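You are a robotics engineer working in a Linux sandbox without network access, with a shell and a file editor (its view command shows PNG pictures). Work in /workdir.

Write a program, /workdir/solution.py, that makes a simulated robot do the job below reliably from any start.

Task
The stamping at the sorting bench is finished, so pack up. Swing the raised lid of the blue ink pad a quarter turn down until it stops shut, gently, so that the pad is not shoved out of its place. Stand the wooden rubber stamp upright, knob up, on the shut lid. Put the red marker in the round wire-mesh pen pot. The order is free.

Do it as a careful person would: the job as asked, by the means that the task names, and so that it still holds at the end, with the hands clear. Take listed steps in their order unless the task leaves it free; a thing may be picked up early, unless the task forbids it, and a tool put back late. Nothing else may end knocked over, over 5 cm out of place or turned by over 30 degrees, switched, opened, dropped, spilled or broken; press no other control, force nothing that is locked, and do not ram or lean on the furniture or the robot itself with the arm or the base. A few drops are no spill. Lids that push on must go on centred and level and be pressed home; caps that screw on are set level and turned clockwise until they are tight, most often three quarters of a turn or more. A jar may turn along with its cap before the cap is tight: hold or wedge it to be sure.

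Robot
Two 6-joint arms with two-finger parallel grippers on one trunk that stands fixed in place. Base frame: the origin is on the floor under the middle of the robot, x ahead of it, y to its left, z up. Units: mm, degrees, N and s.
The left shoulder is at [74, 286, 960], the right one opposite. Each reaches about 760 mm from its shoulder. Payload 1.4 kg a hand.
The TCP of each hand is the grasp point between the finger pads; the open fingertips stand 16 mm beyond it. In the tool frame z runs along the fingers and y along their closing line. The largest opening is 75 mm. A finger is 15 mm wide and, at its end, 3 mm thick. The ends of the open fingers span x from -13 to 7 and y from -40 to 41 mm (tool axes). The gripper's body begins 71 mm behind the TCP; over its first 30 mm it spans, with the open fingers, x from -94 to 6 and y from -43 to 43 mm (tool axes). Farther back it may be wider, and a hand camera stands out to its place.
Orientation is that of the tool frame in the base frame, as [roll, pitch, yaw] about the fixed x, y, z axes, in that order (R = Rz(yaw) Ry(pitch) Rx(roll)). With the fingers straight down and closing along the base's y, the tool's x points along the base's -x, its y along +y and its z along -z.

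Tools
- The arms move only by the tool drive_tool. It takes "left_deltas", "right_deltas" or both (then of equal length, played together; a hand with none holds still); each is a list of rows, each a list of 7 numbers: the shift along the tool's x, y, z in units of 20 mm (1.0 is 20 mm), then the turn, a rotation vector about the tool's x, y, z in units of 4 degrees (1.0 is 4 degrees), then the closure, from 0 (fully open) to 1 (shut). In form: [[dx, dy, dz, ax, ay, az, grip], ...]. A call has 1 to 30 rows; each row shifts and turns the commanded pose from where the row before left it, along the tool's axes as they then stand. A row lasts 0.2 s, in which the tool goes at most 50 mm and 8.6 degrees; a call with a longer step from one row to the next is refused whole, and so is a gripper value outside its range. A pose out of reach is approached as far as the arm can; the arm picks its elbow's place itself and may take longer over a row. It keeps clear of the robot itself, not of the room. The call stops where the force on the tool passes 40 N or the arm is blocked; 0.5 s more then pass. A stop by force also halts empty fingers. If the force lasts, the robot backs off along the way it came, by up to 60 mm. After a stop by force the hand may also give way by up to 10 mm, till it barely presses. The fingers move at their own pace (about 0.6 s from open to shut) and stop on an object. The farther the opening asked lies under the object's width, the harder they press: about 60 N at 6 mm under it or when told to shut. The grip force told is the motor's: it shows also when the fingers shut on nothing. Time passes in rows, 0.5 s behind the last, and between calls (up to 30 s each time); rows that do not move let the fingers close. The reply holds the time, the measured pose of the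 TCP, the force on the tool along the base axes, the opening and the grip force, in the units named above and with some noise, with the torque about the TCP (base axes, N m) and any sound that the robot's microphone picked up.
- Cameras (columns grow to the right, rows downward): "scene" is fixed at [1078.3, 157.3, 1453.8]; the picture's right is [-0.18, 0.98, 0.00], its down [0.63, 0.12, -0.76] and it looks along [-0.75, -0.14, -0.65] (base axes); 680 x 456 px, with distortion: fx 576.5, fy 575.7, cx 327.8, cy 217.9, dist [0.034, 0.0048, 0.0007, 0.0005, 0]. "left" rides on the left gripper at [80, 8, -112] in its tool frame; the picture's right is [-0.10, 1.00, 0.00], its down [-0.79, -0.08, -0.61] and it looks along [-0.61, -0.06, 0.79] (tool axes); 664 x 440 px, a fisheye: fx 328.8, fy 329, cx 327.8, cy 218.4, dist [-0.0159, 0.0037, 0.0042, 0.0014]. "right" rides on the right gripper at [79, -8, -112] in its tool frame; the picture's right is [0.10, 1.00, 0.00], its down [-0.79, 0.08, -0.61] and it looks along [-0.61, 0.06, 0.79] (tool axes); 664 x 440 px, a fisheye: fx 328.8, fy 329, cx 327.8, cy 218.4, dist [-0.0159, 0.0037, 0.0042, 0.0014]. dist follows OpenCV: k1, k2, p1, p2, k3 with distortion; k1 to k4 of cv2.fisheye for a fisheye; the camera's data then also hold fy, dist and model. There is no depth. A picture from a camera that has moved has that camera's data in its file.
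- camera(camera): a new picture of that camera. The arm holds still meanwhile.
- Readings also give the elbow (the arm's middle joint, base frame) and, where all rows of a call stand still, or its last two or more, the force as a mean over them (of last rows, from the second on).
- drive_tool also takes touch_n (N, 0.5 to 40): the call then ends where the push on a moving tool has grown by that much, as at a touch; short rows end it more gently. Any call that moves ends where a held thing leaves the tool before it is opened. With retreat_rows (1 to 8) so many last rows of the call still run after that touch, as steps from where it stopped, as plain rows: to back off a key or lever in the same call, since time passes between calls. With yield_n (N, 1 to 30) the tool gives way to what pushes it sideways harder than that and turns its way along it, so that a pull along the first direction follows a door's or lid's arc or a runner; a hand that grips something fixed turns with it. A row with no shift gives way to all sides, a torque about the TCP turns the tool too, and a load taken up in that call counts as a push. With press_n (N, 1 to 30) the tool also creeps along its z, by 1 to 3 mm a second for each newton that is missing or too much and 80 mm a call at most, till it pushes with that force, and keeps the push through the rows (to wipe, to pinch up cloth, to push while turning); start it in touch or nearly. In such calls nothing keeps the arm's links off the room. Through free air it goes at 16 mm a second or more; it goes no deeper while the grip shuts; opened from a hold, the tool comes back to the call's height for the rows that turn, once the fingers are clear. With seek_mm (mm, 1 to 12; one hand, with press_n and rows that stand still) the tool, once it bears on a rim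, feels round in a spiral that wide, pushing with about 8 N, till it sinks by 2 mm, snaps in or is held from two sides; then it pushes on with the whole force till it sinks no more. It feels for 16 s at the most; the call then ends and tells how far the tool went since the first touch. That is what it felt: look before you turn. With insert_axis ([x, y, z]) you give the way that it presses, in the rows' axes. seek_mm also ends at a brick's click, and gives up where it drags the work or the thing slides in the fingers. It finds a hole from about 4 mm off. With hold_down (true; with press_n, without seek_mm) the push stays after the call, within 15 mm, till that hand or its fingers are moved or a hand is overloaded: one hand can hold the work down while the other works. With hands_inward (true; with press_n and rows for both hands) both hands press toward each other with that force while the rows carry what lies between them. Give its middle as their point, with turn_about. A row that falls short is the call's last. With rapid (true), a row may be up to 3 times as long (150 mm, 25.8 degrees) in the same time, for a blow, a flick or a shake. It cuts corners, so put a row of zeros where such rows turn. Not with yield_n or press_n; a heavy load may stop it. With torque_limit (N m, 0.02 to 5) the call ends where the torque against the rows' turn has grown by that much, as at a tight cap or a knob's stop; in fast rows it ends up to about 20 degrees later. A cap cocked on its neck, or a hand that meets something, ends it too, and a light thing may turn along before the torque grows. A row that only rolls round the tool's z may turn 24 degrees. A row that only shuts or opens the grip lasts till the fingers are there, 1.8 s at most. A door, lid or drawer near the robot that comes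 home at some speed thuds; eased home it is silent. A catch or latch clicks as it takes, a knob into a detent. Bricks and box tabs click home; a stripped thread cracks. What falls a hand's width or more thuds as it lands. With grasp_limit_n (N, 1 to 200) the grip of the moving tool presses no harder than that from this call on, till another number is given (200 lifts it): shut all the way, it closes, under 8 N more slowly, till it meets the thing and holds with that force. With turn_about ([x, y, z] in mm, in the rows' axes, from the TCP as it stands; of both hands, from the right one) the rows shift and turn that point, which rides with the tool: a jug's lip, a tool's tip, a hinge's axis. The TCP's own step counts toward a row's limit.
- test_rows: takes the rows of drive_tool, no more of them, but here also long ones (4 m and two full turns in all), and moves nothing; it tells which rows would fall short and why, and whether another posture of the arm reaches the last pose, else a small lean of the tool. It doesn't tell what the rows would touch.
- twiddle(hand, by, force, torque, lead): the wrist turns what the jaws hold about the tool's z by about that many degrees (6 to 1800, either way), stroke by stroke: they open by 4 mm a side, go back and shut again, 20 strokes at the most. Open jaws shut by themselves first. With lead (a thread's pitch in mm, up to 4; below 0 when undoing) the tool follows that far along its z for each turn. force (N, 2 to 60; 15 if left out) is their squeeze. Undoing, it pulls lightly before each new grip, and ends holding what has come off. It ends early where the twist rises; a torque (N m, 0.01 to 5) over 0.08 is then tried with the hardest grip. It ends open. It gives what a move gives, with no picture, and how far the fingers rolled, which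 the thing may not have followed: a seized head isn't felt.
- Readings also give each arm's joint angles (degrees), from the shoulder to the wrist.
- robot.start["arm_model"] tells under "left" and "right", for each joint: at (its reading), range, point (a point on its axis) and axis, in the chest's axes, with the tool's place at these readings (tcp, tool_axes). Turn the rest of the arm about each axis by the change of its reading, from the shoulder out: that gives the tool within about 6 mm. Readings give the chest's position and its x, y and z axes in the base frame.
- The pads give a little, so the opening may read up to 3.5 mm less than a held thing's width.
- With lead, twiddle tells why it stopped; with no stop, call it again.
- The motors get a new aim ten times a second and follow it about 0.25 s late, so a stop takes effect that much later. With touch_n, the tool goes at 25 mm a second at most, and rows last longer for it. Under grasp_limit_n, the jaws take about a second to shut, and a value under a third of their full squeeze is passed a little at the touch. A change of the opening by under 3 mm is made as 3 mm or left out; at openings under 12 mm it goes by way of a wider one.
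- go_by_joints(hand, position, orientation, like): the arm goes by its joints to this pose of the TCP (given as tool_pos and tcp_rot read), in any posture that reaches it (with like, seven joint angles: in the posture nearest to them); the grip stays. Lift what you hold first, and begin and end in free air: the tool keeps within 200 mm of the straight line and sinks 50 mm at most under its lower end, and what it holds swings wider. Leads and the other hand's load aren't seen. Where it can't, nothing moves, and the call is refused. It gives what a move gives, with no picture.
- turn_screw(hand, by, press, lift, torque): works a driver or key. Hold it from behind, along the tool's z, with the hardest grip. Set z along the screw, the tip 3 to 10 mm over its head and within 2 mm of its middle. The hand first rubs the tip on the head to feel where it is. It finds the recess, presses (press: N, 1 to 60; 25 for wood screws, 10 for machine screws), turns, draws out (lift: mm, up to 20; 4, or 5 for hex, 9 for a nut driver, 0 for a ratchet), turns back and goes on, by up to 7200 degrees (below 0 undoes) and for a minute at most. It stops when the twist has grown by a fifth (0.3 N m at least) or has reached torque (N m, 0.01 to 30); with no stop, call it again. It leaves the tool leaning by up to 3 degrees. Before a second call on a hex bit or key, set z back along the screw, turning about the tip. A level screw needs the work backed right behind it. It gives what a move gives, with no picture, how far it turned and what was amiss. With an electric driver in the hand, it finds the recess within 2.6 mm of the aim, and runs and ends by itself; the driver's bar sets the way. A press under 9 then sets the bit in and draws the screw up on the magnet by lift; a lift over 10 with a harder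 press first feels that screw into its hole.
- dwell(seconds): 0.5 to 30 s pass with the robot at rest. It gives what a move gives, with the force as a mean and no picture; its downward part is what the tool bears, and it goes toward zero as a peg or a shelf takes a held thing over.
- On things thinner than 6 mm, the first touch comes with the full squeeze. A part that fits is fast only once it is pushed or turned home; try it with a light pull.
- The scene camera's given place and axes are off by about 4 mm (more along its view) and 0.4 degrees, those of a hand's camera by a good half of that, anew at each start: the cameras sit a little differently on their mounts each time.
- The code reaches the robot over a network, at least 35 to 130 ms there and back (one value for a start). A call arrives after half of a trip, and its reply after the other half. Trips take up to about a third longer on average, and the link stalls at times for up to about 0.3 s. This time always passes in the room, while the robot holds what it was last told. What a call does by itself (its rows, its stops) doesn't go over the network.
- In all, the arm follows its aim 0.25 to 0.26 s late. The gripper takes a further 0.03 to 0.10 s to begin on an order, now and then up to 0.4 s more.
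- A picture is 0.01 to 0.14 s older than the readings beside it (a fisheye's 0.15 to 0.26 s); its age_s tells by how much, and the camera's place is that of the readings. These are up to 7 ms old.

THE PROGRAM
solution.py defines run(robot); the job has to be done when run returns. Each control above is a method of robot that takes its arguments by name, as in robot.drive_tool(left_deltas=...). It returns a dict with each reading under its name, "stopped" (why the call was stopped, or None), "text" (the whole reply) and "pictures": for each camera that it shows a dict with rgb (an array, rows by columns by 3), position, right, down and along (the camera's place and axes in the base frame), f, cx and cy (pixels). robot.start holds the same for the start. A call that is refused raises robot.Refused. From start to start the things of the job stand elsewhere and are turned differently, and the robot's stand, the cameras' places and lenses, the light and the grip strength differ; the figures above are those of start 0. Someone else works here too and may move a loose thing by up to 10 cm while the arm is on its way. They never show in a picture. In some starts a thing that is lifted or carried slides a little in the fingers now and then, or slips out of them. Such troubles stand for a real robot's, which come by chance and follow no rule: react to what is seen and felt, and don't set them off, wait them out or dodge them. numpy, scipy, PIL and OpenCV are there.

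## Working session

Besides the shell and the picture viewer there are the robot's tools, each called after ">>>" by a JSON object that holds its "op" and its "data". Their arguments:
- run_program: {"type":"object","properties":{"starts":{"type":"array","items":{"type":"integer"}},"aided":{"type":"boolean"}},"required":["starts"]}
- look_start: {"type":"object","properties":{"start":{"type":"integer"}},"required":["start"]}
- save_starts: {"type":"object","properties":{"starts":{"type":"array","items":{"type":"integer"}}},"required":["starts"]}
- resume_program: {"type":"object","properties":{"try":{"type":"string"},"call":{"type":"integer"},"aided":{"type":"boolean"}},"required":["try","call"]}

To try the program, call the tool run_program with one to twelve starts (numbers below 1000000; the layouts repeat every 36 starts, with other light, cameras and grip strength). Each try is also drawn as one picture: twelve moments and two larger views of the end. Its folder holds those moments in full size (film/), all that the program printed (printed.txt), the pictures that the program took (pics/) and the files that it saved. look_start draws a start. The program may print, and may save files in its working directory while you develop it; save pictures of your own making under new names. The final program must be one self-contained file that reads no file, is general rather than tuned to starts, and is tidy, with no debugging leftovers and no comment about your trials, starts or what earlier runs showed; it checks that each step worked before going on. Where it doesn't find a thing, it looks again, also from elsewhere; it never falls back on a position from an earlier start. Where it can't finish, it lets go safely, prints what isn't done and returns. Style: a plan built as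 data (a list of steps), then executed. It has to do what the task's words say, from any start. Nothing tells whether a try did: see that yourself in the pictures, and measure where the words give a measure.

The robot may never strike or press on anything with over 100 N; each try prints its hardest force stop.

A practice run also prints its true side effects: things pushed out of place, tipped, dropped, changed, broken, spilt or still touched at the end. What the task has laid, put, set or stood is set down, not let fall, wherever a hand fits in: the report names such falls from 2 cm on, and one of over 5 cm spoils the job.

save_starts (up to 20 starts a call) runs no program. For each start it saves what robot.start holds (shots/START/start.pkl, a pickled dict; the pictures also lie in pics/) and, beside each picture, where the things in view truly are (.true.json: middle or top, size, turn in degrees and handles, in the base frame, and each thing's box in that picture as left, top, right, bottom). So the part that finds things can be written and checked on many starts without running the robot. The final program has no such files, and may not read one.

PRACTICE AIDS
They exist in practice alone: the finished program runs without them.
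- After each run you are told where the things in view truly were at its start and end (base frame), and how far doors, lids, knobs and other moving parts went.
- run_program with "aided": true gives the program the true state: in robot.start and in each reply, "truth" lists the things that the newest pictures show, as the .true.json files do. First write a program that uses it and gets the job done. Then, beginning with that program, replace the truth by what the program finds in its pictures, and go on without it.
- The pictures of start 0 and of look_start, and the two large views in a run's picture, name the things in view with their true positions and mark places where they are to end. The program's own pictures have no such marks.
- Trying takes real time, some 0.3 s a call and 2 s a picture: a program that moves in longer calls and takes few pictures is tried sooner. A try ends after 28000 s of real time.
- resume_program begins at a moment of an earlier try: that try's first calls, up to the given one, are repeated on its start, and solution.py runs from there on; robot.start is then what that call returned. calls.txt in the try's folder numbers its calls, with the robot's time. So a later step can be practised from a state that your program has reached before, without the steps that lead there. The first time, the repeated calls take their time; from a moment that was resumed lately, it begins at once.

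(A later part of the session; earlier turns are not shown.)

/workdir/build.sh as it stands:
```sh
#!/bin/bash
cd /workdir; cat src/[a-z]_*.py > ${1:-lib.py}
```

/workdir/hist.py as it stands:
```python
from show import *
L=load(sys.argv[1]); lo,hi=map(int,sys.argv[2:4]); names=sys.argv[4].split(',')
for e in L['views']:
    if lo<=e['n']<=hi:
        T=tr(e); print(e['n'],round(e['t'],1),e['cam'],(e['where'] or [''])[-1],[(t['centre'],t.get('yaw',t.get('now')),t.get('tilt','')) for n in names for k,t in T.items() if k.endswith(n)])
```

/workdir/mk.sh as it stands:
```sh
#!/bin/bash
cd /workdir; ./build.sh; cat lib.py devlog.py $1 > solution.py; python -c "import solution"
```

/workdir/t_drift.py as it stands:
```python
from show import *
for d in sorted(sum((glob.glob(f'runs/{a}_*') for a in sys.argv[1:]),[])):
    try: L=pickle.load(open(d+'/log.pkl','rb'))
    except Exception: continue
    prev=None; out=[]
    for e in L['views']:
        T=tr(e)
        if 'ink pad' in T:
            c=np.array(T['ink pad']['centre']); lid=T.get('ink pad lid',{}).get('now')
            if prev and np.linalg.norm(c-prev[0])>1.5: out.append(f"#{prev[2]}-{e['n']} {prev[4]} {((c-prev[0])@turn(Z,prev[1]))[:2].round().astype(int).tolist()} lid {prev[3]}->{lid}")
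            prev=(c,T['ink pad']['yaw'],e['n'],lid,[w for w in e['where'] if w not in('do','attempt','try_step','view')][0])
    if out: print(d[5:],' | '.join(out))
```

```bash
cd /workdir; export OMP_NUM_THREADS=1 OPENBLAS_NUM_THREADS=1; ./mk.sh; cat devlog.py; ls runs | tail -5
```

```text
# ======== development only
import pickle, time, traceback, sys
LOG = dict(views=[], moves=[], notes=[])
def _pp(p): return (np.array(p.at), np.array(p.axes))
def _sn(shape): return [k for k in 'OPEN_PAD LEANING_PAD FLAT_PAD SHUT_PAD MARKER POT FULL_POT STAMP STAMP_ON_LID STAMP_ON_SIDE STAMP_ON_END'.split() if globals()[k] is shape][0]
def _where(): return [f.name for f in traceback.extract_stack() if f.name in Job.__dict__ or f.name in ('lower', 'settle', 'grip')]
def _sg(s): return s and (_sn(s.shape), _pp(s.pose), s.score, s.tilt, s.sag)
class _Spy:
    def __init__(s, robot):
        s.robot, s.start, s.Refused, s.n, s.t = robot, robot.start, robot.Refused, 0, 0
        if 'left' not in s.start['pictures']: s.start = dict(s.start, pictures={c: s.camera(camera=c)['pictures'][c] for c in ('left', 'right')})
    def camera(s, **k):
        s.n += 1; r = s.robot.camera(**k); s.last = r; s.t = r.get('t', s.t); return r
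    def drive_tool(s, **k):
        s.n += 1; r = s.robot.drive_tool(**k); s.t = r['t']
        side = 'left' if 'left_deltas' in k else 'right'
        a = [x for x in JOB.arms if x.side == side][0]; aim = a.aim
        for row in k[side + '_deltas']: aim = aim @ Pose(np.array(row[:3]) * 20, Rotation.from_rotvec(np.array(row[3:6]) * 4, degrees=True).as_matrix())
        LOG['moves'].append(dict(n=s.n, t=r['t'], side=side, aim=_pp(aim), rows=len(k[side + '_deltas']), pos=r[side + '_tool_pos'], rot=r[side + '_tcp_rot'], F=r[side + '_contact_force'], T=r[side + '_wrist_torque'],
            w=r[side + '_gripper_width'], g=r[side + '_grasp_force'], q=r[side + '_joint angles'], stopped=r['stopped'], where=_where(),
            extra={k: v for k, v in r.items() if not k.startswith(('left_', 'right_', 'right joints', 'left joints', 'chest')) and k not in ('text', 't', 'stopped', 'truth', 'pictures')}))
        return r
    def __getattr__(s, n): return getattr(s.robot, n)
_init = Job.__init__
def _i(self, robot):
    global JOB; JOB = self; _init(self, robot)
Job.__init__ = _i
_view = Job.view
def _v(self, arm=None):
    v = _view(self, arm)
    p = dict(v.picture); p['rgb'] = cv2.imencode('.png', np.asarray(p['rgb'], np.uint8))[1]
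    v.entry = dict(n=self.robot.n, t=self.robot.t, cam=arm.side if arm else 'scene', picture=p, tcp=v.tcp, camera=_pp(v.camera), likeliest=v.likeliest, blind=np.packbits(v.blind), truth=self.robot.last.get('truth'), finds=[], notes=[],
        arms={a.side: dict(reading=_pp(a.reading), pose=_pp(a.pose), tilt=a.tilt, sag=a.sag, width=a.width, angles=a.angles, load=a.load and (_sn(a.load.shape), _pp(a.load.pose), _pp(a.load.grasped))) for a in self.arms},
        things={n: _sg(s) for n, s in self.things.items()}, where=_where())
    LOG['views'].append(v.entry); return v
Job.view = _v
def _wrap(name):
    f = getattr(View, name)
    def w(self, *a):
        r = f(self, *a)
        if hasattr(self, 'entry'):
            if name == 'area': self.entry['notes'].append(f'area {r:.0f}')
            else:
                old = a[0] if name == 'find_again' else None
                self.entry['finds'].append(dict(kind=name, old=_sg(old), new=_sg(r[0] if name == 'find_any' and r else r or None), camera=_pp(self.camera), tcp=self.tcp, share=old and self.share_seen(old.shape, old.pose), offset=old and r and r.offset(old), all=self._all)); 
        self._all = []
        return r
    setattr(View, name, w)
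for _n in ('find_again', 'find_any', 'area'): _wrap(_n)
_find = View.find
def _f(self, *a):
    r = _find(self, *a); self._all = getattr(self, '_all', []) + [_sg(x) for x in r]; return r
View.find = _f
_print = print
def print(*a):
    LOG['notes'].append((JOB.robot.n, JOB.robot.t, ' '.join(map(str, a)))); _print(f'#{JOB.robot.n} t{JOB.robot.t:.0f}', *a)
_run = run
def run(robot):
    try: _run(_Spy(robot))
    except Exception: traceback.print_exc(file=sys.stdout)
    finally: pickle.dump(LOG, open('log.pkl', 'wb'))
056_start68
056_start69
056_start70
056_start71
056_start72
```

>>> {"op": "run_program", "data": {"starts": [73,74,75,76,77,78,79,80,81,82,83,84], "aided": true}}

```text
start 73: the program ran to its end; ended at 640 s after 321 calls; force stops 0; side effects: none; picture: runs/057_start73/film.png
truly, at the start (base frame, mm): ink pad lid middle [550.0, -60.0, 764.0], turned to 85.0 degrees (shut 0.0, open 180.0); rubber stamp middle [424.0, -219.0, 759.0], turned -111.0 degrees; ink pad middle [544.0, -98.0, 726.0], turned -9.0 degrees; red marker middle [565.0, 5.0, 727.0], turned -90.0 degrees; pen pot middle [436.0, 238.0, 769.0], turned 91.0 degrees
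truly, at the end (base frame, mm): ink pad lid middle [561.0, -207.0, 733.0], turned to -0.0 degrees (shut 0.0, open 180.0); rubber stamp middle [558.0, -214.0, 775.0], turned -4.0 degrees; ink pad middle [561.0, -207.0, 726.0], turned -2.0 degrees; red marker middle [418.0, 220.0, 811.0], turned 84.0 degrees; pen pot middle [436.0, 238.0, 769.0], turned 91.0 degrees; marker cap middle [432.0, 236.0, 748.0], turned 84.0 degrees
truly, parts that move: ink pad lid turns from 0 (shut) to 180 (open) degrees: 85 at the start, -0 to 180 on the way, -0 at the end
#16 t50 setback: the ink pad is not where it was
#22 t89 setback: the lid is not seen to be shut
#39 t133 setback: the fingertips did not find the bench beside the ink pad
#44 t141 setback: the lid is not seen to be shut
#71 t204 setback: the ink pad is not as it was thought to be
#75 t214 setback: the lid is not seen to be shut
#106 t274 setback: the ink pad is not as it was thought to be
#110 t284 setback: the lid is not seen to be shut
#179 t385 setback: the lid is not shut
#179 t385 setback: the stamp is not standing on the lid
#180 t385 setback: the lid is not shut
#180 t385 setback: the stamp is not standing on the lid
#181 t385 setback: the lid is not shut
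#181 t385 setback: the stamp is not standing on the lid
#182 t385 setback: the lid is not shut
#182 t385 setback: the stamp is not standing on the lid
#321 t640 All done.

start 74: the program ran to its end; ended at 340 s after 191 calls; force stops 0; side effects: none; picture: runs/057_start74/film.png
truly, at the start (base frame, mm): ink pad lid middle [618.0, -80.0, 764.0], turned to 85.0 degrees (shut 0.0, open 180.0); rubber stamp middle [430.0, -339.0, 759.0], turned -74.0 degrees; ink pad middle [601.0, -45.0, 726.0], turned -154.0 degrees; red marker middle [565.0, 55.0, 727.0], turned -90.0 degrees; pen pot middle [436.0, 207.0, 769.0], turned -167.0 degrees
truly, at the end (base frame, mm): ink pad lid middle [506.0, -28.0, 733.0], turned to -0.0 degrees (shut 0.0, open 180.0); rubber stamp middle [509.0, -28.0, 775.0], turned -137.0 degrees; ink pad middle [506.0, -28.0, 726.0], turned -137.0 degrees; red marker middle [441.0, 203.0, 814.0], turned -113.0 degrees; pen pot middle [436.0, 207.0, 769.0], turned -167.0 degrees
truly, parts that move: ink pad lid turns from 0 (shut) to 180 (open) degrees: 85 at the start, -0 to 180 on the way, -0 at the end
#16 t49 setback: the ink pad has been moved
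#21 t62 setback: the ink pad is not as it was thought to be
#191 t340 All done.

start 75: the program ran to its end; ended at 282 s after 162 calls; force stops 0; side effects: none; picture: runs/057_start75/film.png
truly, at the start (base frame, mm): ink pad lid middle [422.0, -2.0, 764.0], turned to 85.0 degrees (shut 0.0, open 180.0); rubber stamp middle [354.0, -43.0, 759.0], turned -63.0 degrees; ink pad middle [459.0, -14.0, 726.0], turned 72.0 degrees; red marker middle [465.0, 105.0, 727.0], turned -90.0 degrees; pen pot middle [518.0, 249.0, 769.0], turned 79.0 degrees; marker cap middle [532.0, 105.0, 727.0], turned -90.0 degrees
truly, at the end (base frame, mm): ink pad lid middle [459.0, -14.0, 733.0], turned to -0.0 degrees (shut 0.0, open 180.0); rubber stamp middle [460.0, -17.0, 775.0], turned -79.0 degrees; ink pad middle [459.0, -14.0, 726.0], turned 72.0 degrees; red marker middle [510.0, 266.0, 803.0], turned 40.0 degrees; pen pot middle [518.0, 249.0, 769.0], turned 79.0 degrees
truly, parts that move: ink pad lid turns from 0 (shut) to 180 (open) degrees: 85 at the start, -0 to 85 on the way, -0 at the end
#38 t97 setback: the ink pad has been moved
#39 t101 setback: the marker is not in the pot
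#162 t282 All done.

start 76: the program ran to its end; ended at 258 s after 144 calls; force stops 0; side effects: none; picture: runs/057_start76/film.png
truly, at the start (base frame, mm): ink pad lid middle [414.0, -189.0, 764.0], turned to 85.0 degrees (shut 0.0, open 180.0); rubber stamp middle [333.0, -266.0, 759.0], turned 80.0 degrees; ink pad middle [433.0, -155.0, 726.0], turned 150.0 degrees; red marker middle [465.0, 55.0, 727.0], turned -90.0 degrees; pen pot middle [484.0, 246.0, 769.0], turned -96.0 degrees; marker cap middle [531.0, 55.0, 727.0], turned -90.0 degrees
truly, at the end (base frame, mm): ink pad lid middle [434.0, -155.0, 733.0], turned to -0.0 degrees (shut 0.0, open 180.0); rubber stamp middle [439.0, -161.0, 775.0], turned 151.0 degrees; ink pad middle [434.0, -155.0, 726.0], turned 150.0 degrees; red marker middle [474.0, 231.0, 802.0], turned 98.0 degrees; pen pot middle [484.0, 246.0, 769.0], turned -96.0 degrees; marker cap middle [496.0, 261.0, 746.0], turned 98.0 degrees
truly, parts that move: ink pad lid turns from 0 (shut) to 180 (open) degrees: 85 at the start, -0 to 85 on the way, -0 at the end
#144 t258 All done.

start 77: the program ran to its end; ended at 296 s after 160 calls; force stops 0; side effects: none; picture: runs/057_start77/film.png
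truly, at the start (base frame, mm): ink pad lid middle [490.0, -53.0, 764.0], turned to 85.0 degrees (shut 0.0, open 180.0); rubber stamp middle [374.0, -112.0, 759.0], turned 70.0 degrees; ink pad middle [527.0, -40.0, 726.0], turned 109.0 degrees; red marker middle [515.0, 55.0, 727.0], turned -90.0 degrees; pen pot middle [574.0, 161.0, 769.0], turned 133.0 degrees; marker cap middle [581.0, 55.0, 727.0], turned -90.0 degrees
truly, at the end (base frame, mm): ink pad lid middle [553.0, -94.0, 733.0], turned to -0.0 degrees (shut 0.0, open 180.0); rubber stamp middle [558.0, -89.0, 775.0], turned 87.0 degrees; ink pad middle [553.0, -94.0, 726.0], turned 99.0 degrees; red marker middle [552.0, 149.0, 809.0], turned 38.0 degrees; pen pot middle [574.0, 161.0, 769.0], turned 133.0 degrees
truly, parts that move: ink pad lid turns from 0 (shut) to 180 (open) degrees: 85 at the start, -0 to 85.8 on the way, -0 at the end
#18 t52 setback: the ink pad has been moved
#23 t64 setback: the lid is not seen to be shut
#160 t296 All done.

start 78: the program ran to its end; ended at 304 s after 160 calls; force stops 0; side effects: none; picture: runs/057_start78/film.png
truly, at the start (base frame, mm): ink pad lid middle [494.0, -106.0, 764.0], turned to 85.0 degrees (shut 0.0, open 180.0); rubber stamp middle [410.0, -252.0, 759.0], turned 90.0 degrees; ink pad middle [462.0, -84.0, 726.0], turned -125.0 degrees; red marker middle [465.0, 55.0, 727.0], turned -90.0 degrees; pen pot middle [459.0, 165.0, 769.0], turned -129.0 degrees; marker cap middle [531.0, 55.0, 727.0], turned -90.0 degrees
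truly, at the end (base frame, mm): ink pad lid middle [462.0, -84.0, 733.0], turned to -0.0 degrees (shut 0.0, open 180.0); rubber stamp middle [466.0, -81.0, 775.0], turned 84.0 degrees; ink pad middle [462.0, -84.0, 726.0], turned -125.0 degrees; red marker middle [438.0, 151.0, 810.0], turned 50.0 degrees; pen pot middle [459.0, 165.0, 769.0], turned -129.0 degrees
truly, parts that move: ink pad lid turns from 0 (shut) to 180 (open) degrees: 85 at the start, -0 to 85 on the way, -0 at the end
#160 t304 All done.

start 79: the program ran to its end; ended at 278 s after 144 calls; force stops 0; side effects: none; picture: runs/057_start79/film.png
truly, at the start (base frame, mm): ink pad lid middle [457.0, -124.0, 764.0], turned to 85.0 degrees (shut 0.0, open 180.0); rubber stamp middle [328.0, -165.0, 759.0], turned 150.0 degrees; ink pad middle [418.0, -126.0, 726.0], turned -87.0 degrees; red marker middle [465.0, 5.0, 727.0], turned -90.0 degrees; pen pot middle [500.0, 90.0, 769.0], turned 180.0 degrees; marker cap middle [531.0, 5.0, 727.0], turned -90.0 degrees
truly, at the end (base frame, mm): ink pad lid middle [418.0, -126.0, 733.0], turned to -0.0 degrees (shut 0.0, open 180.0); rubber stamp middle [421.0, -124.0, 775.0], turned 123.0 degrees; ink pad middle [418.0, -126.0, 726.0], turned -87.0 degrees; red marker middle [497.0, 107.0, 803.0], turned -91.0 degrees; pen pot middle [500.0, 90.0, 769.0], turned 180.0 degrees
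truly, parts that move: ink pad lid turns from 0 (shut) to 180 (open) degrees: 85 at the start, -0 to 85 on the way, -0 at the end
#144 t278 All done.

start 80: the program ran to its end; ended at 263 s after 147 calls; force stops 0; side effects: none; picture: runs/057_start80/film.png
truly, at the start (base frame, mm): ink pad lid middle [542.0, -171.0, 764.0], turned to 85.0 degrees (shut 0.0, open 180.0); rubber stamp middle [346.0, -276.0, 759.0], turned -171.0 degrees; ink pad middle [528.0, -207.0, 726.0], turned -21.0 degrees; red marker middle [515.0, 55.0, 727.0], turned -90.0 degrees; pen pot middle [380.0, 176.0, 769.0], turned -64.0 degrees; marker cap middle [581.0, 55.0, 727.0], turned -90.0 degrees
truly, at the end (base frame, mm): ink pad lid middle [438.0, -205.0, 733.0], turned to -0.0 degrees (shut 0.0, open 180.0); rubber stamp middle [437.0, -202.0, 775.0], turned -172.0 degrees; ink pad middle [438.0, -205.0, 726.0], turned -22.0 degrees; red marker middle [385.0, 171.0, 814.0], turned -82.0 degrees; pen pot middle [380.0, 176.0, 769.0], turned -64.0 degrees
truly, parts that move: ink pad lid turns from 0 (shut) to 180 (open) degrees: 85 at the start, -0 to 85 on the way, -0 at the end; large catalogue cover turns from 0 (shut) to 178 (open) degrees: -0 at the start, -0 to -0 on the way, -0 at the end
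#147 t263 All done.

start 81: the program ran to its end; ended at 265 s after 150 calls; force stops 0; side effects: none; picture: runs/057_start81/film.png
truly, at the start (base frame, mm): ink pad lid middle [495.0, -55.0, 764.0], turned to 85.0 degrees (shut 0.0, open 180.0); rubber stamp middle [314.0, -197.0, 759.0], turned -63.0 degrees; ink pad middle [496.0, -94.0, 726.0], turned 2.0 degrees; red marker middle [465.0, 105.0, 727.0], turned -90.0 degrees; pen pot middle [389.0, 275.0, 769.0], turned 102.0 degrees; marker cap middle [532.0, 105.0, 727.0], turned -90.0 degrees
truly, at the end (base frame, mm): ink pad lid middle [496.0, -94.0, 733.0], turned to -0.0 degrees (shut 0.0, open 180.0); rubber stamp middle [497.0, -92.0, 775.0], turned 19.0 degrees; ink pad middle [496.0, -94.0, 726.0], turned 2.0 degrees; red marker middle [392.0, 293.0, 803.0], turned -69.0 degrees; pen pot middle [389.0, 275.0, 769.0], turned 102.0 degrees; marker cap middle [397.0, 257.0, 746.0], turned -69.0 degrees
truly, parts that move: ink pad lid turns from 0 (shut) to 180 (open) degrees: 85 at the start, -0 to 85 on the way, -0 at the end
#150 t265 All done.

start 82: the program ran to its end; ended at 266 s after 148 calls; force stops 0; side effects: none; picture: runs/057_start82/film.png
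truly, at the start (base frame, mm): ink pad lid middle [557.0, -147.0, 764.0], turned to 85.0 degrees (shut 0.0, open 180.0); rubber stamp middle [438.0, -238.0, 759.0], turned -116.0 degrees; ink pad middle [596.0, -149.0, 726.0], turned 86.0 degrees; red marker middle [614.0, -45.0, 727.0], turned -90.0 degrees; pen pot middle [471.0, 187.0, 769.0], turned 58.0 degrees
truly, at the end (base frame, mm): ink pad lid middle [595.0, -149.0, 733.0], turned to -0.0 degrees (shut 0.0, open 180.0); rubber stamp middle [599.0, -149.0, 775.0], turned -124.0 degrees; ink pad middle [595.0, -149.0, 726.0], turned 86.0 degrees; red marker middle [472.0, 186.0, 814.0], turned -90.0 degrees; pen pot middle [471.0, 187.0, 769.0], turned 58.0 degrees
truly, parts that move: ink pad lid turns from 0 (shut) to 180 (open) degrees: 85 at the start, -0 to 85 on the way, -0 at the end
#148 t266 All done.

start 83: the program ran to its end; ended at 257 s after 145 calls; force stops 0; side effects: none; picture: runs/057_start83/film.png
truly, at the start (base frame, mm): ink pad lid middle [472.0, -87.0, 764.0], turned to 85.0 degrees (shut 0.0, open 180.0); rubber stamp middle [451.0, -308.0, 759.0], turned 70.0 degrees; ink pad middle [494.0, -119.0, 726.0], turned 34.0 degrees; red marker middle [565.0, 55.0, 727.0], turned -90.0 degrees; pen pot middle [415.0, 285.0, 769.0], turned -61.0 degrees
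truly, at the end (base frame, mm): ink pad lid middle [494.0, -119.0, 733.0], turned to -0.0 degrees (shut 0.0, open 180.0); rubber stamp middle [495.0, -119.0, 775.0], turned 48.0 degrees; ink pad middle [494.0, -119.0, 726.0], turned 34.0 degrees; red marker middle [427.0, 287.0, 814.0], turned 64.0 degrees; pen pot middle [415.0, 285.0, 769.0], turned -61.0 degrees; marker cap middle [427.0, 287.0, 747.0], turned 64.0 degrees
truly, parts that move: ink pad lid turns from 0 (shut) to 180 (open) degrees: 85 at the start, -0 to 85 on the way, -0 at the end; large catalogue cover turns from 0 (shut) to 178 (open) degrees: -0 at the start, -0 to -0 on the way, -0 at the end
#145 t257 All done.

start 84: the program ran to its end; ended at 264 s after 149 calls; force stops 0; side effects: none; picture: runs/057_start84/film.png
truly, at the start (base frame, mm): ink pad lid middle [595.0, -142.0, 764.0], turned to 85.0 degrees (shut 0.0, open 180.0); rubber stamp middle [469.0, -380.0, 759.0], turned -21.0 degrees; ink pad middle [607.0, -105.0, 726.0], turned 161.0 degrees; red marker middle [565.0, 5.0, 727.0], turned -90.0 degrees; pen pot middle [434.0, 108.0, 769.0], turned 10.0 degrees
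truly, at the end (base frame, mm): ink pad lid middle [557.0, -97.0, 733.0], turned to -0.0 degrees (shut 0.0, open 180.0); rubber stamp middle [557.0, -103.0, 775.0], turned -47.0 degrees; ink pad middle [557.0, -97.0, 726.0], turned 162.0 degrees; red marker middle [441.0, 134.0, 812.0], turned -86.0 degrees; pen pot middle [434.0, 108.0, 769.0], turned 10.0 degrees
truly, parts that move: ink pad lid turns from 0 (shut) to 180 (open) degrees: 85 at the start, -0 to 85 on the way, -0 at the end; large catalogue cover turns from 0 (shut) to 178 (open) degrees: -0 at the start, -0 to -0 on the way, -0 at the end
#149 t264 All done.
```

```bash
cd /workdir; export OMP_NUM_THREADS=1 OPENBLAS_NUM_THREADS=1; python t_drift.py 057; python hist.py 057:73 0 215 pad,lid
```

```text
057_start73 #13-15 shut_lid [8, -18] lid 85.0->100.9 | #15-16 shut_lid [25, -55] lid 100.9->180.0 | #56-70 raise_lid [-10, -13] lid 180.0->180.0 | #89-105 raise_lid [-4, -21] lid 180.0->180.0 | #211-227 raise_lid [-9, -14] lid 180.0->90.8 | #236-247 restore_pad [24, 9] lid 90.8->88.8
057_start74 #13-15 shut_lid [53, -35] lid 85.0->120.4 | #15-16 shut_lid [21, -16] lid 120.4->180.0 | #33-50 raise_lid [-2, -11] lid 180.0->88.2
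057_start77 #14-17 shut_lid [-59, -6] lid 85.0->85.8
057_start80 #17-26 shut_lid [-85, -30] lid 85.0->-0.0
057_start84 #17-25 shut_lid [50, 9] lid 85.0->-0.0
3 10.2 scene locate [([544.0, -98.0, 726.0], -9.0, 0), ([550.0, -60.0, 764.0], 85.0, '')]
5 26.7 scene glance [([544.0, -98.0, 726.0], -9.0, 0), ([550.0, -60.0, 764.0], 85.0, ''), ([792.0, 228.0, 732.0], -90.0, 0)]
6 26.7 left look [([544.0, -98.0, 726.0], -9.0, 0), ([550.0, -60.0, 764.0], 85.0, ''), ([792.0, 228.0, 732.0], -90.0, 0)]
8 34.6 scene glance [([544.0, -98.0, 726.0], -9.0, 0), ([550.0, -60.0, 764.0], 85.0, ''), ([792.0, 228.0, 732.0], -90.0, 0)]
9 34.6 left confirm [([544.0, -98.0, 726.0], -9.0, 0), ([550.0, -60.0, 764.0], 85.0, ''), ([792.0, 228.0, 732.0], -90.0, 0)]
12 43.3 scene glance [([544.0, -98.0, 726.0], -9.0, 0), ([550.0, -60.0, 764.0], 85.0, ''), ([792.0, 228.0, 732.0], -90.0, 0)]
13 43.3 left confirm [([544.0, -98.0, 726.0], -9.0, 0), ([550.0, -60.0, 764.0], 85.0, ''), ([792.0, 228.0, 732.0], -90.0, 0)]
15 50.3 scene glance [([549.0, -117.0, 726.0], -8.0, 0), ([556.0, -68.0, 762.0], 100.9, ''), ([792.0, 228.0, 732.0], -90.0, 0)]
16 50.3 left confirm [([566.0, -175.0, 726.0], -5.0, 0), ([572.0, -102.0, 723.0], 180.0, ''), ([792.0, 228.0, 732.0], -90.0, 0)]
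19 65.1 scene locate [([566.0, -175.0, 726.0], -5.0, 0), ([572.0, -102.0, 723.0], 180.0, '')]
21 88.7 scene glance [([566.0, -175.0, 726.0], -5.0, 0), ([572.0, -102.0, 723.0], 180.0, '')]
22 88.7 left look [([566.0, -175.0, 726.0], -5.0, 0), ([572.0, -102.0, 723.0], 180.0, '')]
23 88.7 scene glance [([566.0, -175.0, 726.0], -5.0, 0), ([572.0, -102.0, 723.0], 180.0, '')]
26 108.5 scene glance [([566.0, -175.0, 726.0], -5.0, 0), ([572.0, -102.0, 723.0], 180.0, '')]
27 108.5 right look [([566.0, -175.0, 726.0], -5.0, 0), ([572.0, -102.0, 723.0], 180.0, '')]
30 118.7 scene glance [([566.0, -175.0, 726.0], -5.0, 0), ([572.0, -102.0, 723.0], 180.0, ''), ([792.0, 228.0, 732.0], -90.0, 0)]
31 118.7 right confirm [([566.0, -175.0, 726.0], -5.0, 0), ([572.0, -102.0, 723.0], 180.0, ''), ([792.0, 228.0, 732.0], -90.0, 0)]
33 124.2 scene glance [([566.0, -175.0, 726.0], -5.0, 0), ([572.0, -102.0, 723.0], 180.0, ''), ([792.0, 228.0, 732.0], -90.0, 0)]
34 124.2 right confirm [([566.0, -175.0, 726.0], -5.0, 0), ([572.0, -102.0, 723.0], 180.0, ''), ([792.0, 228.0, 732.0], -90.0, 0)]
41 136.4 scene glance [([566.0, -175.0, 726.0], -6.0, 0), ([574.0, -102.0, 723.0], 180.0, ''), ([792.0, 228.0, 732.0], -90.0, 0)]
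43 141.3 scene glance [([566.0, -175.0, 726.0], -6.0, 0), ([574.0, -102.0, 723.0], 180.0, '')]
44 141.3 right look [([566.0, -175.0, 726.0], -6.0, 0), ([574.0, -102.0, 723.0], 180.0, '')]
46 148.9 scene glance [([566.0, -175.0, 726.0], -6.0, 0), ([574.0, -102.0, 723.0], 180.0, '')]
48 154.6 scene glance [([566.0, -175.0, 726.0], -6.0, 0), ([574.0, -102.0, 723.0], 180.0, '')]
49 154.6 right look [([566.0, -175.0, 726.0], -6.0, 0), ([574.0, -102.0, 723.0], 180.0, '')]
52 165.7 scene glance [([566.0, -175.0, 726.0], -6.0, 0), ([574.0, -102.0, 723.0], 180.0, ''), ([792.0, 228.0, 732.0], -90.0, 0)]
53 165.7 right confirm [([566.0, -175.0, 726.0], -6.0, 0), ([574.0, -102.0, 723.0], 180.0, ''), ([792.0, 228.0, 732.0], -90.0, 0)]
55 171.7 scene glance [([566.0, -175.0, 726.0], -6.0, 0), ([574.0, -102.0, 723.0], 180.0, ''), ([792.0, 228.0, 732.0], -90.0, 0)]
56 171.7 right confirm [([566.0, -175.0, 726.0], -6.0, 0), ([574.0, -102.0, 723.0], 180.0, ''), ([792.0, 228.0, 732.0], -90.0, 0)]
70 203.7 scene glance [([555.0, -187.0, 726.0], -9.0, 0), ([567.0, -115.0, 723.0], 180.0, '')]
71 203.7 right look [([555.0, -187.0, 726.0], -9.0, 0), ([567.0, -115.0, 723.0], 180.0, '')]
72 203.7 scene glance [([555.0, -187.0, 726.0], -9.0, 0), ([567.0, -115.0, 723.0], 180.0, '')]
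74 214.1 scene glance [([555.0, -187.0, 726.0], -9.0, 0), ([567.0, -115.0, 723.0], 180.0, '')]
75 214.1 right look [([555.0, -187.0, 726.0], -9.0, 0), ([567.0, -115.0, 723.0], 180.0, '')]
76 214.1 scene glance [([555.0, -187.0, 726.0], -9.0, 0), ([567.0, -115.0, 723.0], 180.0, '')]
78 225.6 scene glance [([555.0, -187.0, 726.0], -9.0, 0), ([567.0, -115.0, 723.0], 180.0, '')]
79 225.6 right look [([555.0, -187.0, 726.0], -9.0, 0), ([567.0, -115.0, 723.0], 180.0, '')]
82 235.2 scene glance [([555.0, -187.0, 726.0], -9.0, 0), ([567.0, -115.0, 723.0], 180.0, ''), ([792.0, 228.0, 732.0], -90.0, 0)]
83 235.2 right confirm [([555.0, -187.0, 726.0], -9.0, 0), ([567.0, -115.0, 723.0], 180.0, ''), ([792.0, 228.0, 732.0], -90.0, 0)]
88 242.4 scene glance [([555.0, -187.0, 726.0], -9.0, 0), ([567.0, -115.0, 723.0], 180.0, ''), ([792.0, 228.0, 732.0], -90.0, 0)]
89 242.4 right confirm [([555.0, -187.0, 726.0], -9.0, 0), ([567.0, -115.0, 723.0], 180.0, ''), ([792.0, 228.0, 732.0], -90.0, 0)]
105 273.6 scene glance [([548.0, -207.0, 726.0], 5.0, 0), ([541.0, -134.0, 723.0], 180.0, '')]
106 273.6 right look [([548.0, -207.0, 726.0], 5.0, 0), ([541.0, -134.0, 723.0], 180.0, '')]
107 273.6 scene glance [([548.0, -207.0, 726.0], 5.0, 0), ([541.0, -134.0, 723.0], 180.0, '')]
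109 283.6 scene glance [([548.0, -207.0, 726.0], 5.0, 0), ([541.0, -134.0, 723.0], 180.0, '')]
110 283.6 right look [([548.0, -207.0, 726.0], 5.0, 0), ([541.0, -134.0, 723.0], 180.0, '')]
111 283.6 scene glance [([548.0, -207.0, 726.0], 5.0, 0), ([541.0, -134.0, 723.0], 180.0, '')]
114 301.0 scene glance [([548.0, -207.0, 726.0], 5.0, 0), ([541.0, -134.0, 723.0], 180.0, ''), ([792.0, 228.0, 732.0], -90.0, 0)]
115 301.0 left look [([548.0, -207.0, 726.0], 5.0, 0), ([541.0, -134.0, 723.0], 180.0, ''), ([792.0, 228.0, 732.0], -90.0, 0)]
118 307.0 scene glance [([548.0, -207.0, 726.0], 5.0, 0), ([541.0, -134.0, 723.0], 180.0, ''), ([792.0, 228.0, 732.0], -90.0, 0)]
119 307.0 left confirm [([548.0, -207.0, 726.0], 5.0, 0), ([541.0, -134.0, 723.0], 180.0, ''), ([792.0, 228.0, 732.0], -90.0, 0)]
122 311.3 scene glance [([548.0, -207.0, 726.0], 5.0, 0), ([541.0, -134.0, 723.0], 180.0, ''), ([792.0, 228.0, 732.0], -90.0, 0)]
123 311.3 left confirm [([548.0, -207.0, 726.0], 5.0, 0), ([541.0, -134.0, 723.0], 180.0, ''), ([792.0, 228.0, 732.0], -90.0, 0)]
133 321.9 scene glance [([548.0, -207.0, 726.0], 5.0, 0), ([541.0, -134.0, 723.0], 180.0, ''), ([792.0, 228.0, 732.0], -90.0, 0)]
134 321.9 left confirm [([548.0, -207.0, 726.0], 5.0, 0), ([541.0, -134.0, 723.0], 180.0, ''), ([792.0, 228.0, 732.0], -90.0, 0)]
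137 328.8 scene glance [([548.0, -207.0, 726.0], 5.0, 0), ([541.0, -134.0, 723.0], 180.0, ''), ([792.0, 228.0, 732.0], -90.0, 0)]
140 339.5 scene glance [([548.0, -207.0, 726.0], 5.0, 0), ([541.0, -134.0, 723.0], 180.0, '')]
141 339.5 left look [([548.0, -207.0, 726.0], 5.0, 0), ([541.0, -134.0, 723.0], 180.0, '')]
143 344.0 scene glance [([548.0, -207.0, 726.0], 5.0, 0), ([541.0, -134.0, 723.0], 180.0, ''), ([792.0, 228.0, 732.0], -90.0, 0)]
144 344.0 left confirm [([548.0, -207.0, 726.0], 5.0, 0), ([541.0, -134.0, 723.0], 180.0, ''), ([792.0, 228.0, 732.0], -90.0, 0)]
169 367.9 scene glance [([548.0, -207.0, 726.0], 5.0, 0), ([541.0, -134.0, 723.0], 180.0, ''), ([792.0, 228.0, 732.0], -90.0, 0)]
170 367.9 left confirm [([548.0, -207.0, 726.0], 5.0, 0), ([541.0, -134.0, 723.0], 180.0, ''), ([792.0, 228.0, 732.0], -90.0, 0)]
177 385.1 scene glance [([548.0, -207.0, 726.0], 5.0, 0), ([541.0, -134.0, 723.0], 180.0, ''), ([792.0, 228.0, 732.0], -90.0, 0)]
178 385.1 left look [([548.0, -207.0, 726.0], 5.0, 0), ([541.0, -134.0, 723.0], 180.0, ''), ([792.0, 228.0, 732.0], -90.0, 0)]
179 385.1 scene glance [([548.0, -207.0, 726.0], 5.0, 0), ([541.0, -134.0, 723.0], 180.0, ''), ([792.0, 228.0, 732.0], -90.0, 0)]
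180 385.1 scene glance [([548.0, -207.0, 726.0], 5.0, 0), ([541.0, -134.0, 723.0], 180.0, ''), ([792.0, 228.0, 732.0], -90.0, 0)]
181 385.1 scene glance [([548.0, -207.0, 726.0], 5.0, 0), ([541.0, -134.0, 723.0], 180.0, ''), ([792.0, 228.0, 732.0], -90.0, 0)]
182 385.1 scene glance [([548.0, -207.0, 726.0], 5.0, 0), ([541.0, -134.0, 723.0], 180.0, ''), ([792.0, 228.0, 732.0], -90.0, 0)]
184 399.6 scene locate [([548.0, -207.0, 726.0], 5.0, 0), ([541.0, -134.0, 723.0], 180.0, '')]
186 406.2 left search [([548.0, -207.0, 726.0], 5.0, 0), ([541.0, -134.0, 723.0], 180.0, ''), ([792.0, 228.0, 732.0], -90.0, 0)]
188 409.6 left search [([548.0, -207.0, 726.0], 5.0, 0), ([541.0, -134.0, 723.0], 180.0, ''), ([792.0, 228.0, 732.0], -90.0, 0)]
190 414.5 left search [([548.0, -207.0, 726.0], 5.0, 0), ([541.0, -134.0, 723.0], 180.0, ''), ([792.0, 228.0, 732.0], -90.0, 0)]
192 419.2 left search [([548.0, -207.0, 726.0], 5.0, 0), ([541.0, -134.0, 723.0], 180.0, '')]
194 423.8 left search [([548.0, -207.0, 726.0], 5.0, 0), ([541.0, -134.0, 723.0], 180.0, '')]
196 428.5 left search [([548.0, -207.0, 726.0], 5.0, 0), ([541.0, -134.0, 723.0], 180.0, ''), ([792.0, 228.0, 732.0], -90.0, 0)]
198 432.3 left search [([548.0, -207.0, 726.0], 5.0, 0), ([541.0, -134.0, 723.0], 180.0, ''), ([792.0, 228.0, 732.0], -90.0, 0)]
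200 436.0 left search [([548.0, -207.0, 726.0], 5.0, 0), ([541.0, -134.0, 723.0], 180.0, ''), ([792.0, 228.0, 732.0], -90.0, 0)]
203 447.4 scene glance [([548.0, -207.0, 726.0], 5.0, 0), ([541.0, -134.0, 723.0], 180.0, '')]
204 447.4 right look [([548.0, -207.0, 726.0], 5.0, 0), ([541.0, -134.0, 723.0], 180.0, '')]
207 454.8 scene glance [([548.0, -207.0, 726.0], 5.0, 0), ([541.0, -134.0, 723.0], 180.0, '')]
208 454.8 right confirm [([548.0, -207.0, 726.0], 5.0, 0), ([541.0, -134.0, 723.0], 180.0, '')]
210 458.9 scene glance [([548.0, -207.0, 726.0], 5.0, 0), ([541.0, -134.0, 723.0], 180.0, ''), ([792.0, 228.0, 732.0], -90.0, 0)]
211 458.9 right confirm [([548.0, -207.0, 726.0], 5.0, 0), ([541.0, -134.0, 723.0], 180.0, ''), ([792.0, 228.0, 732.0], -90.0, 0)]
```

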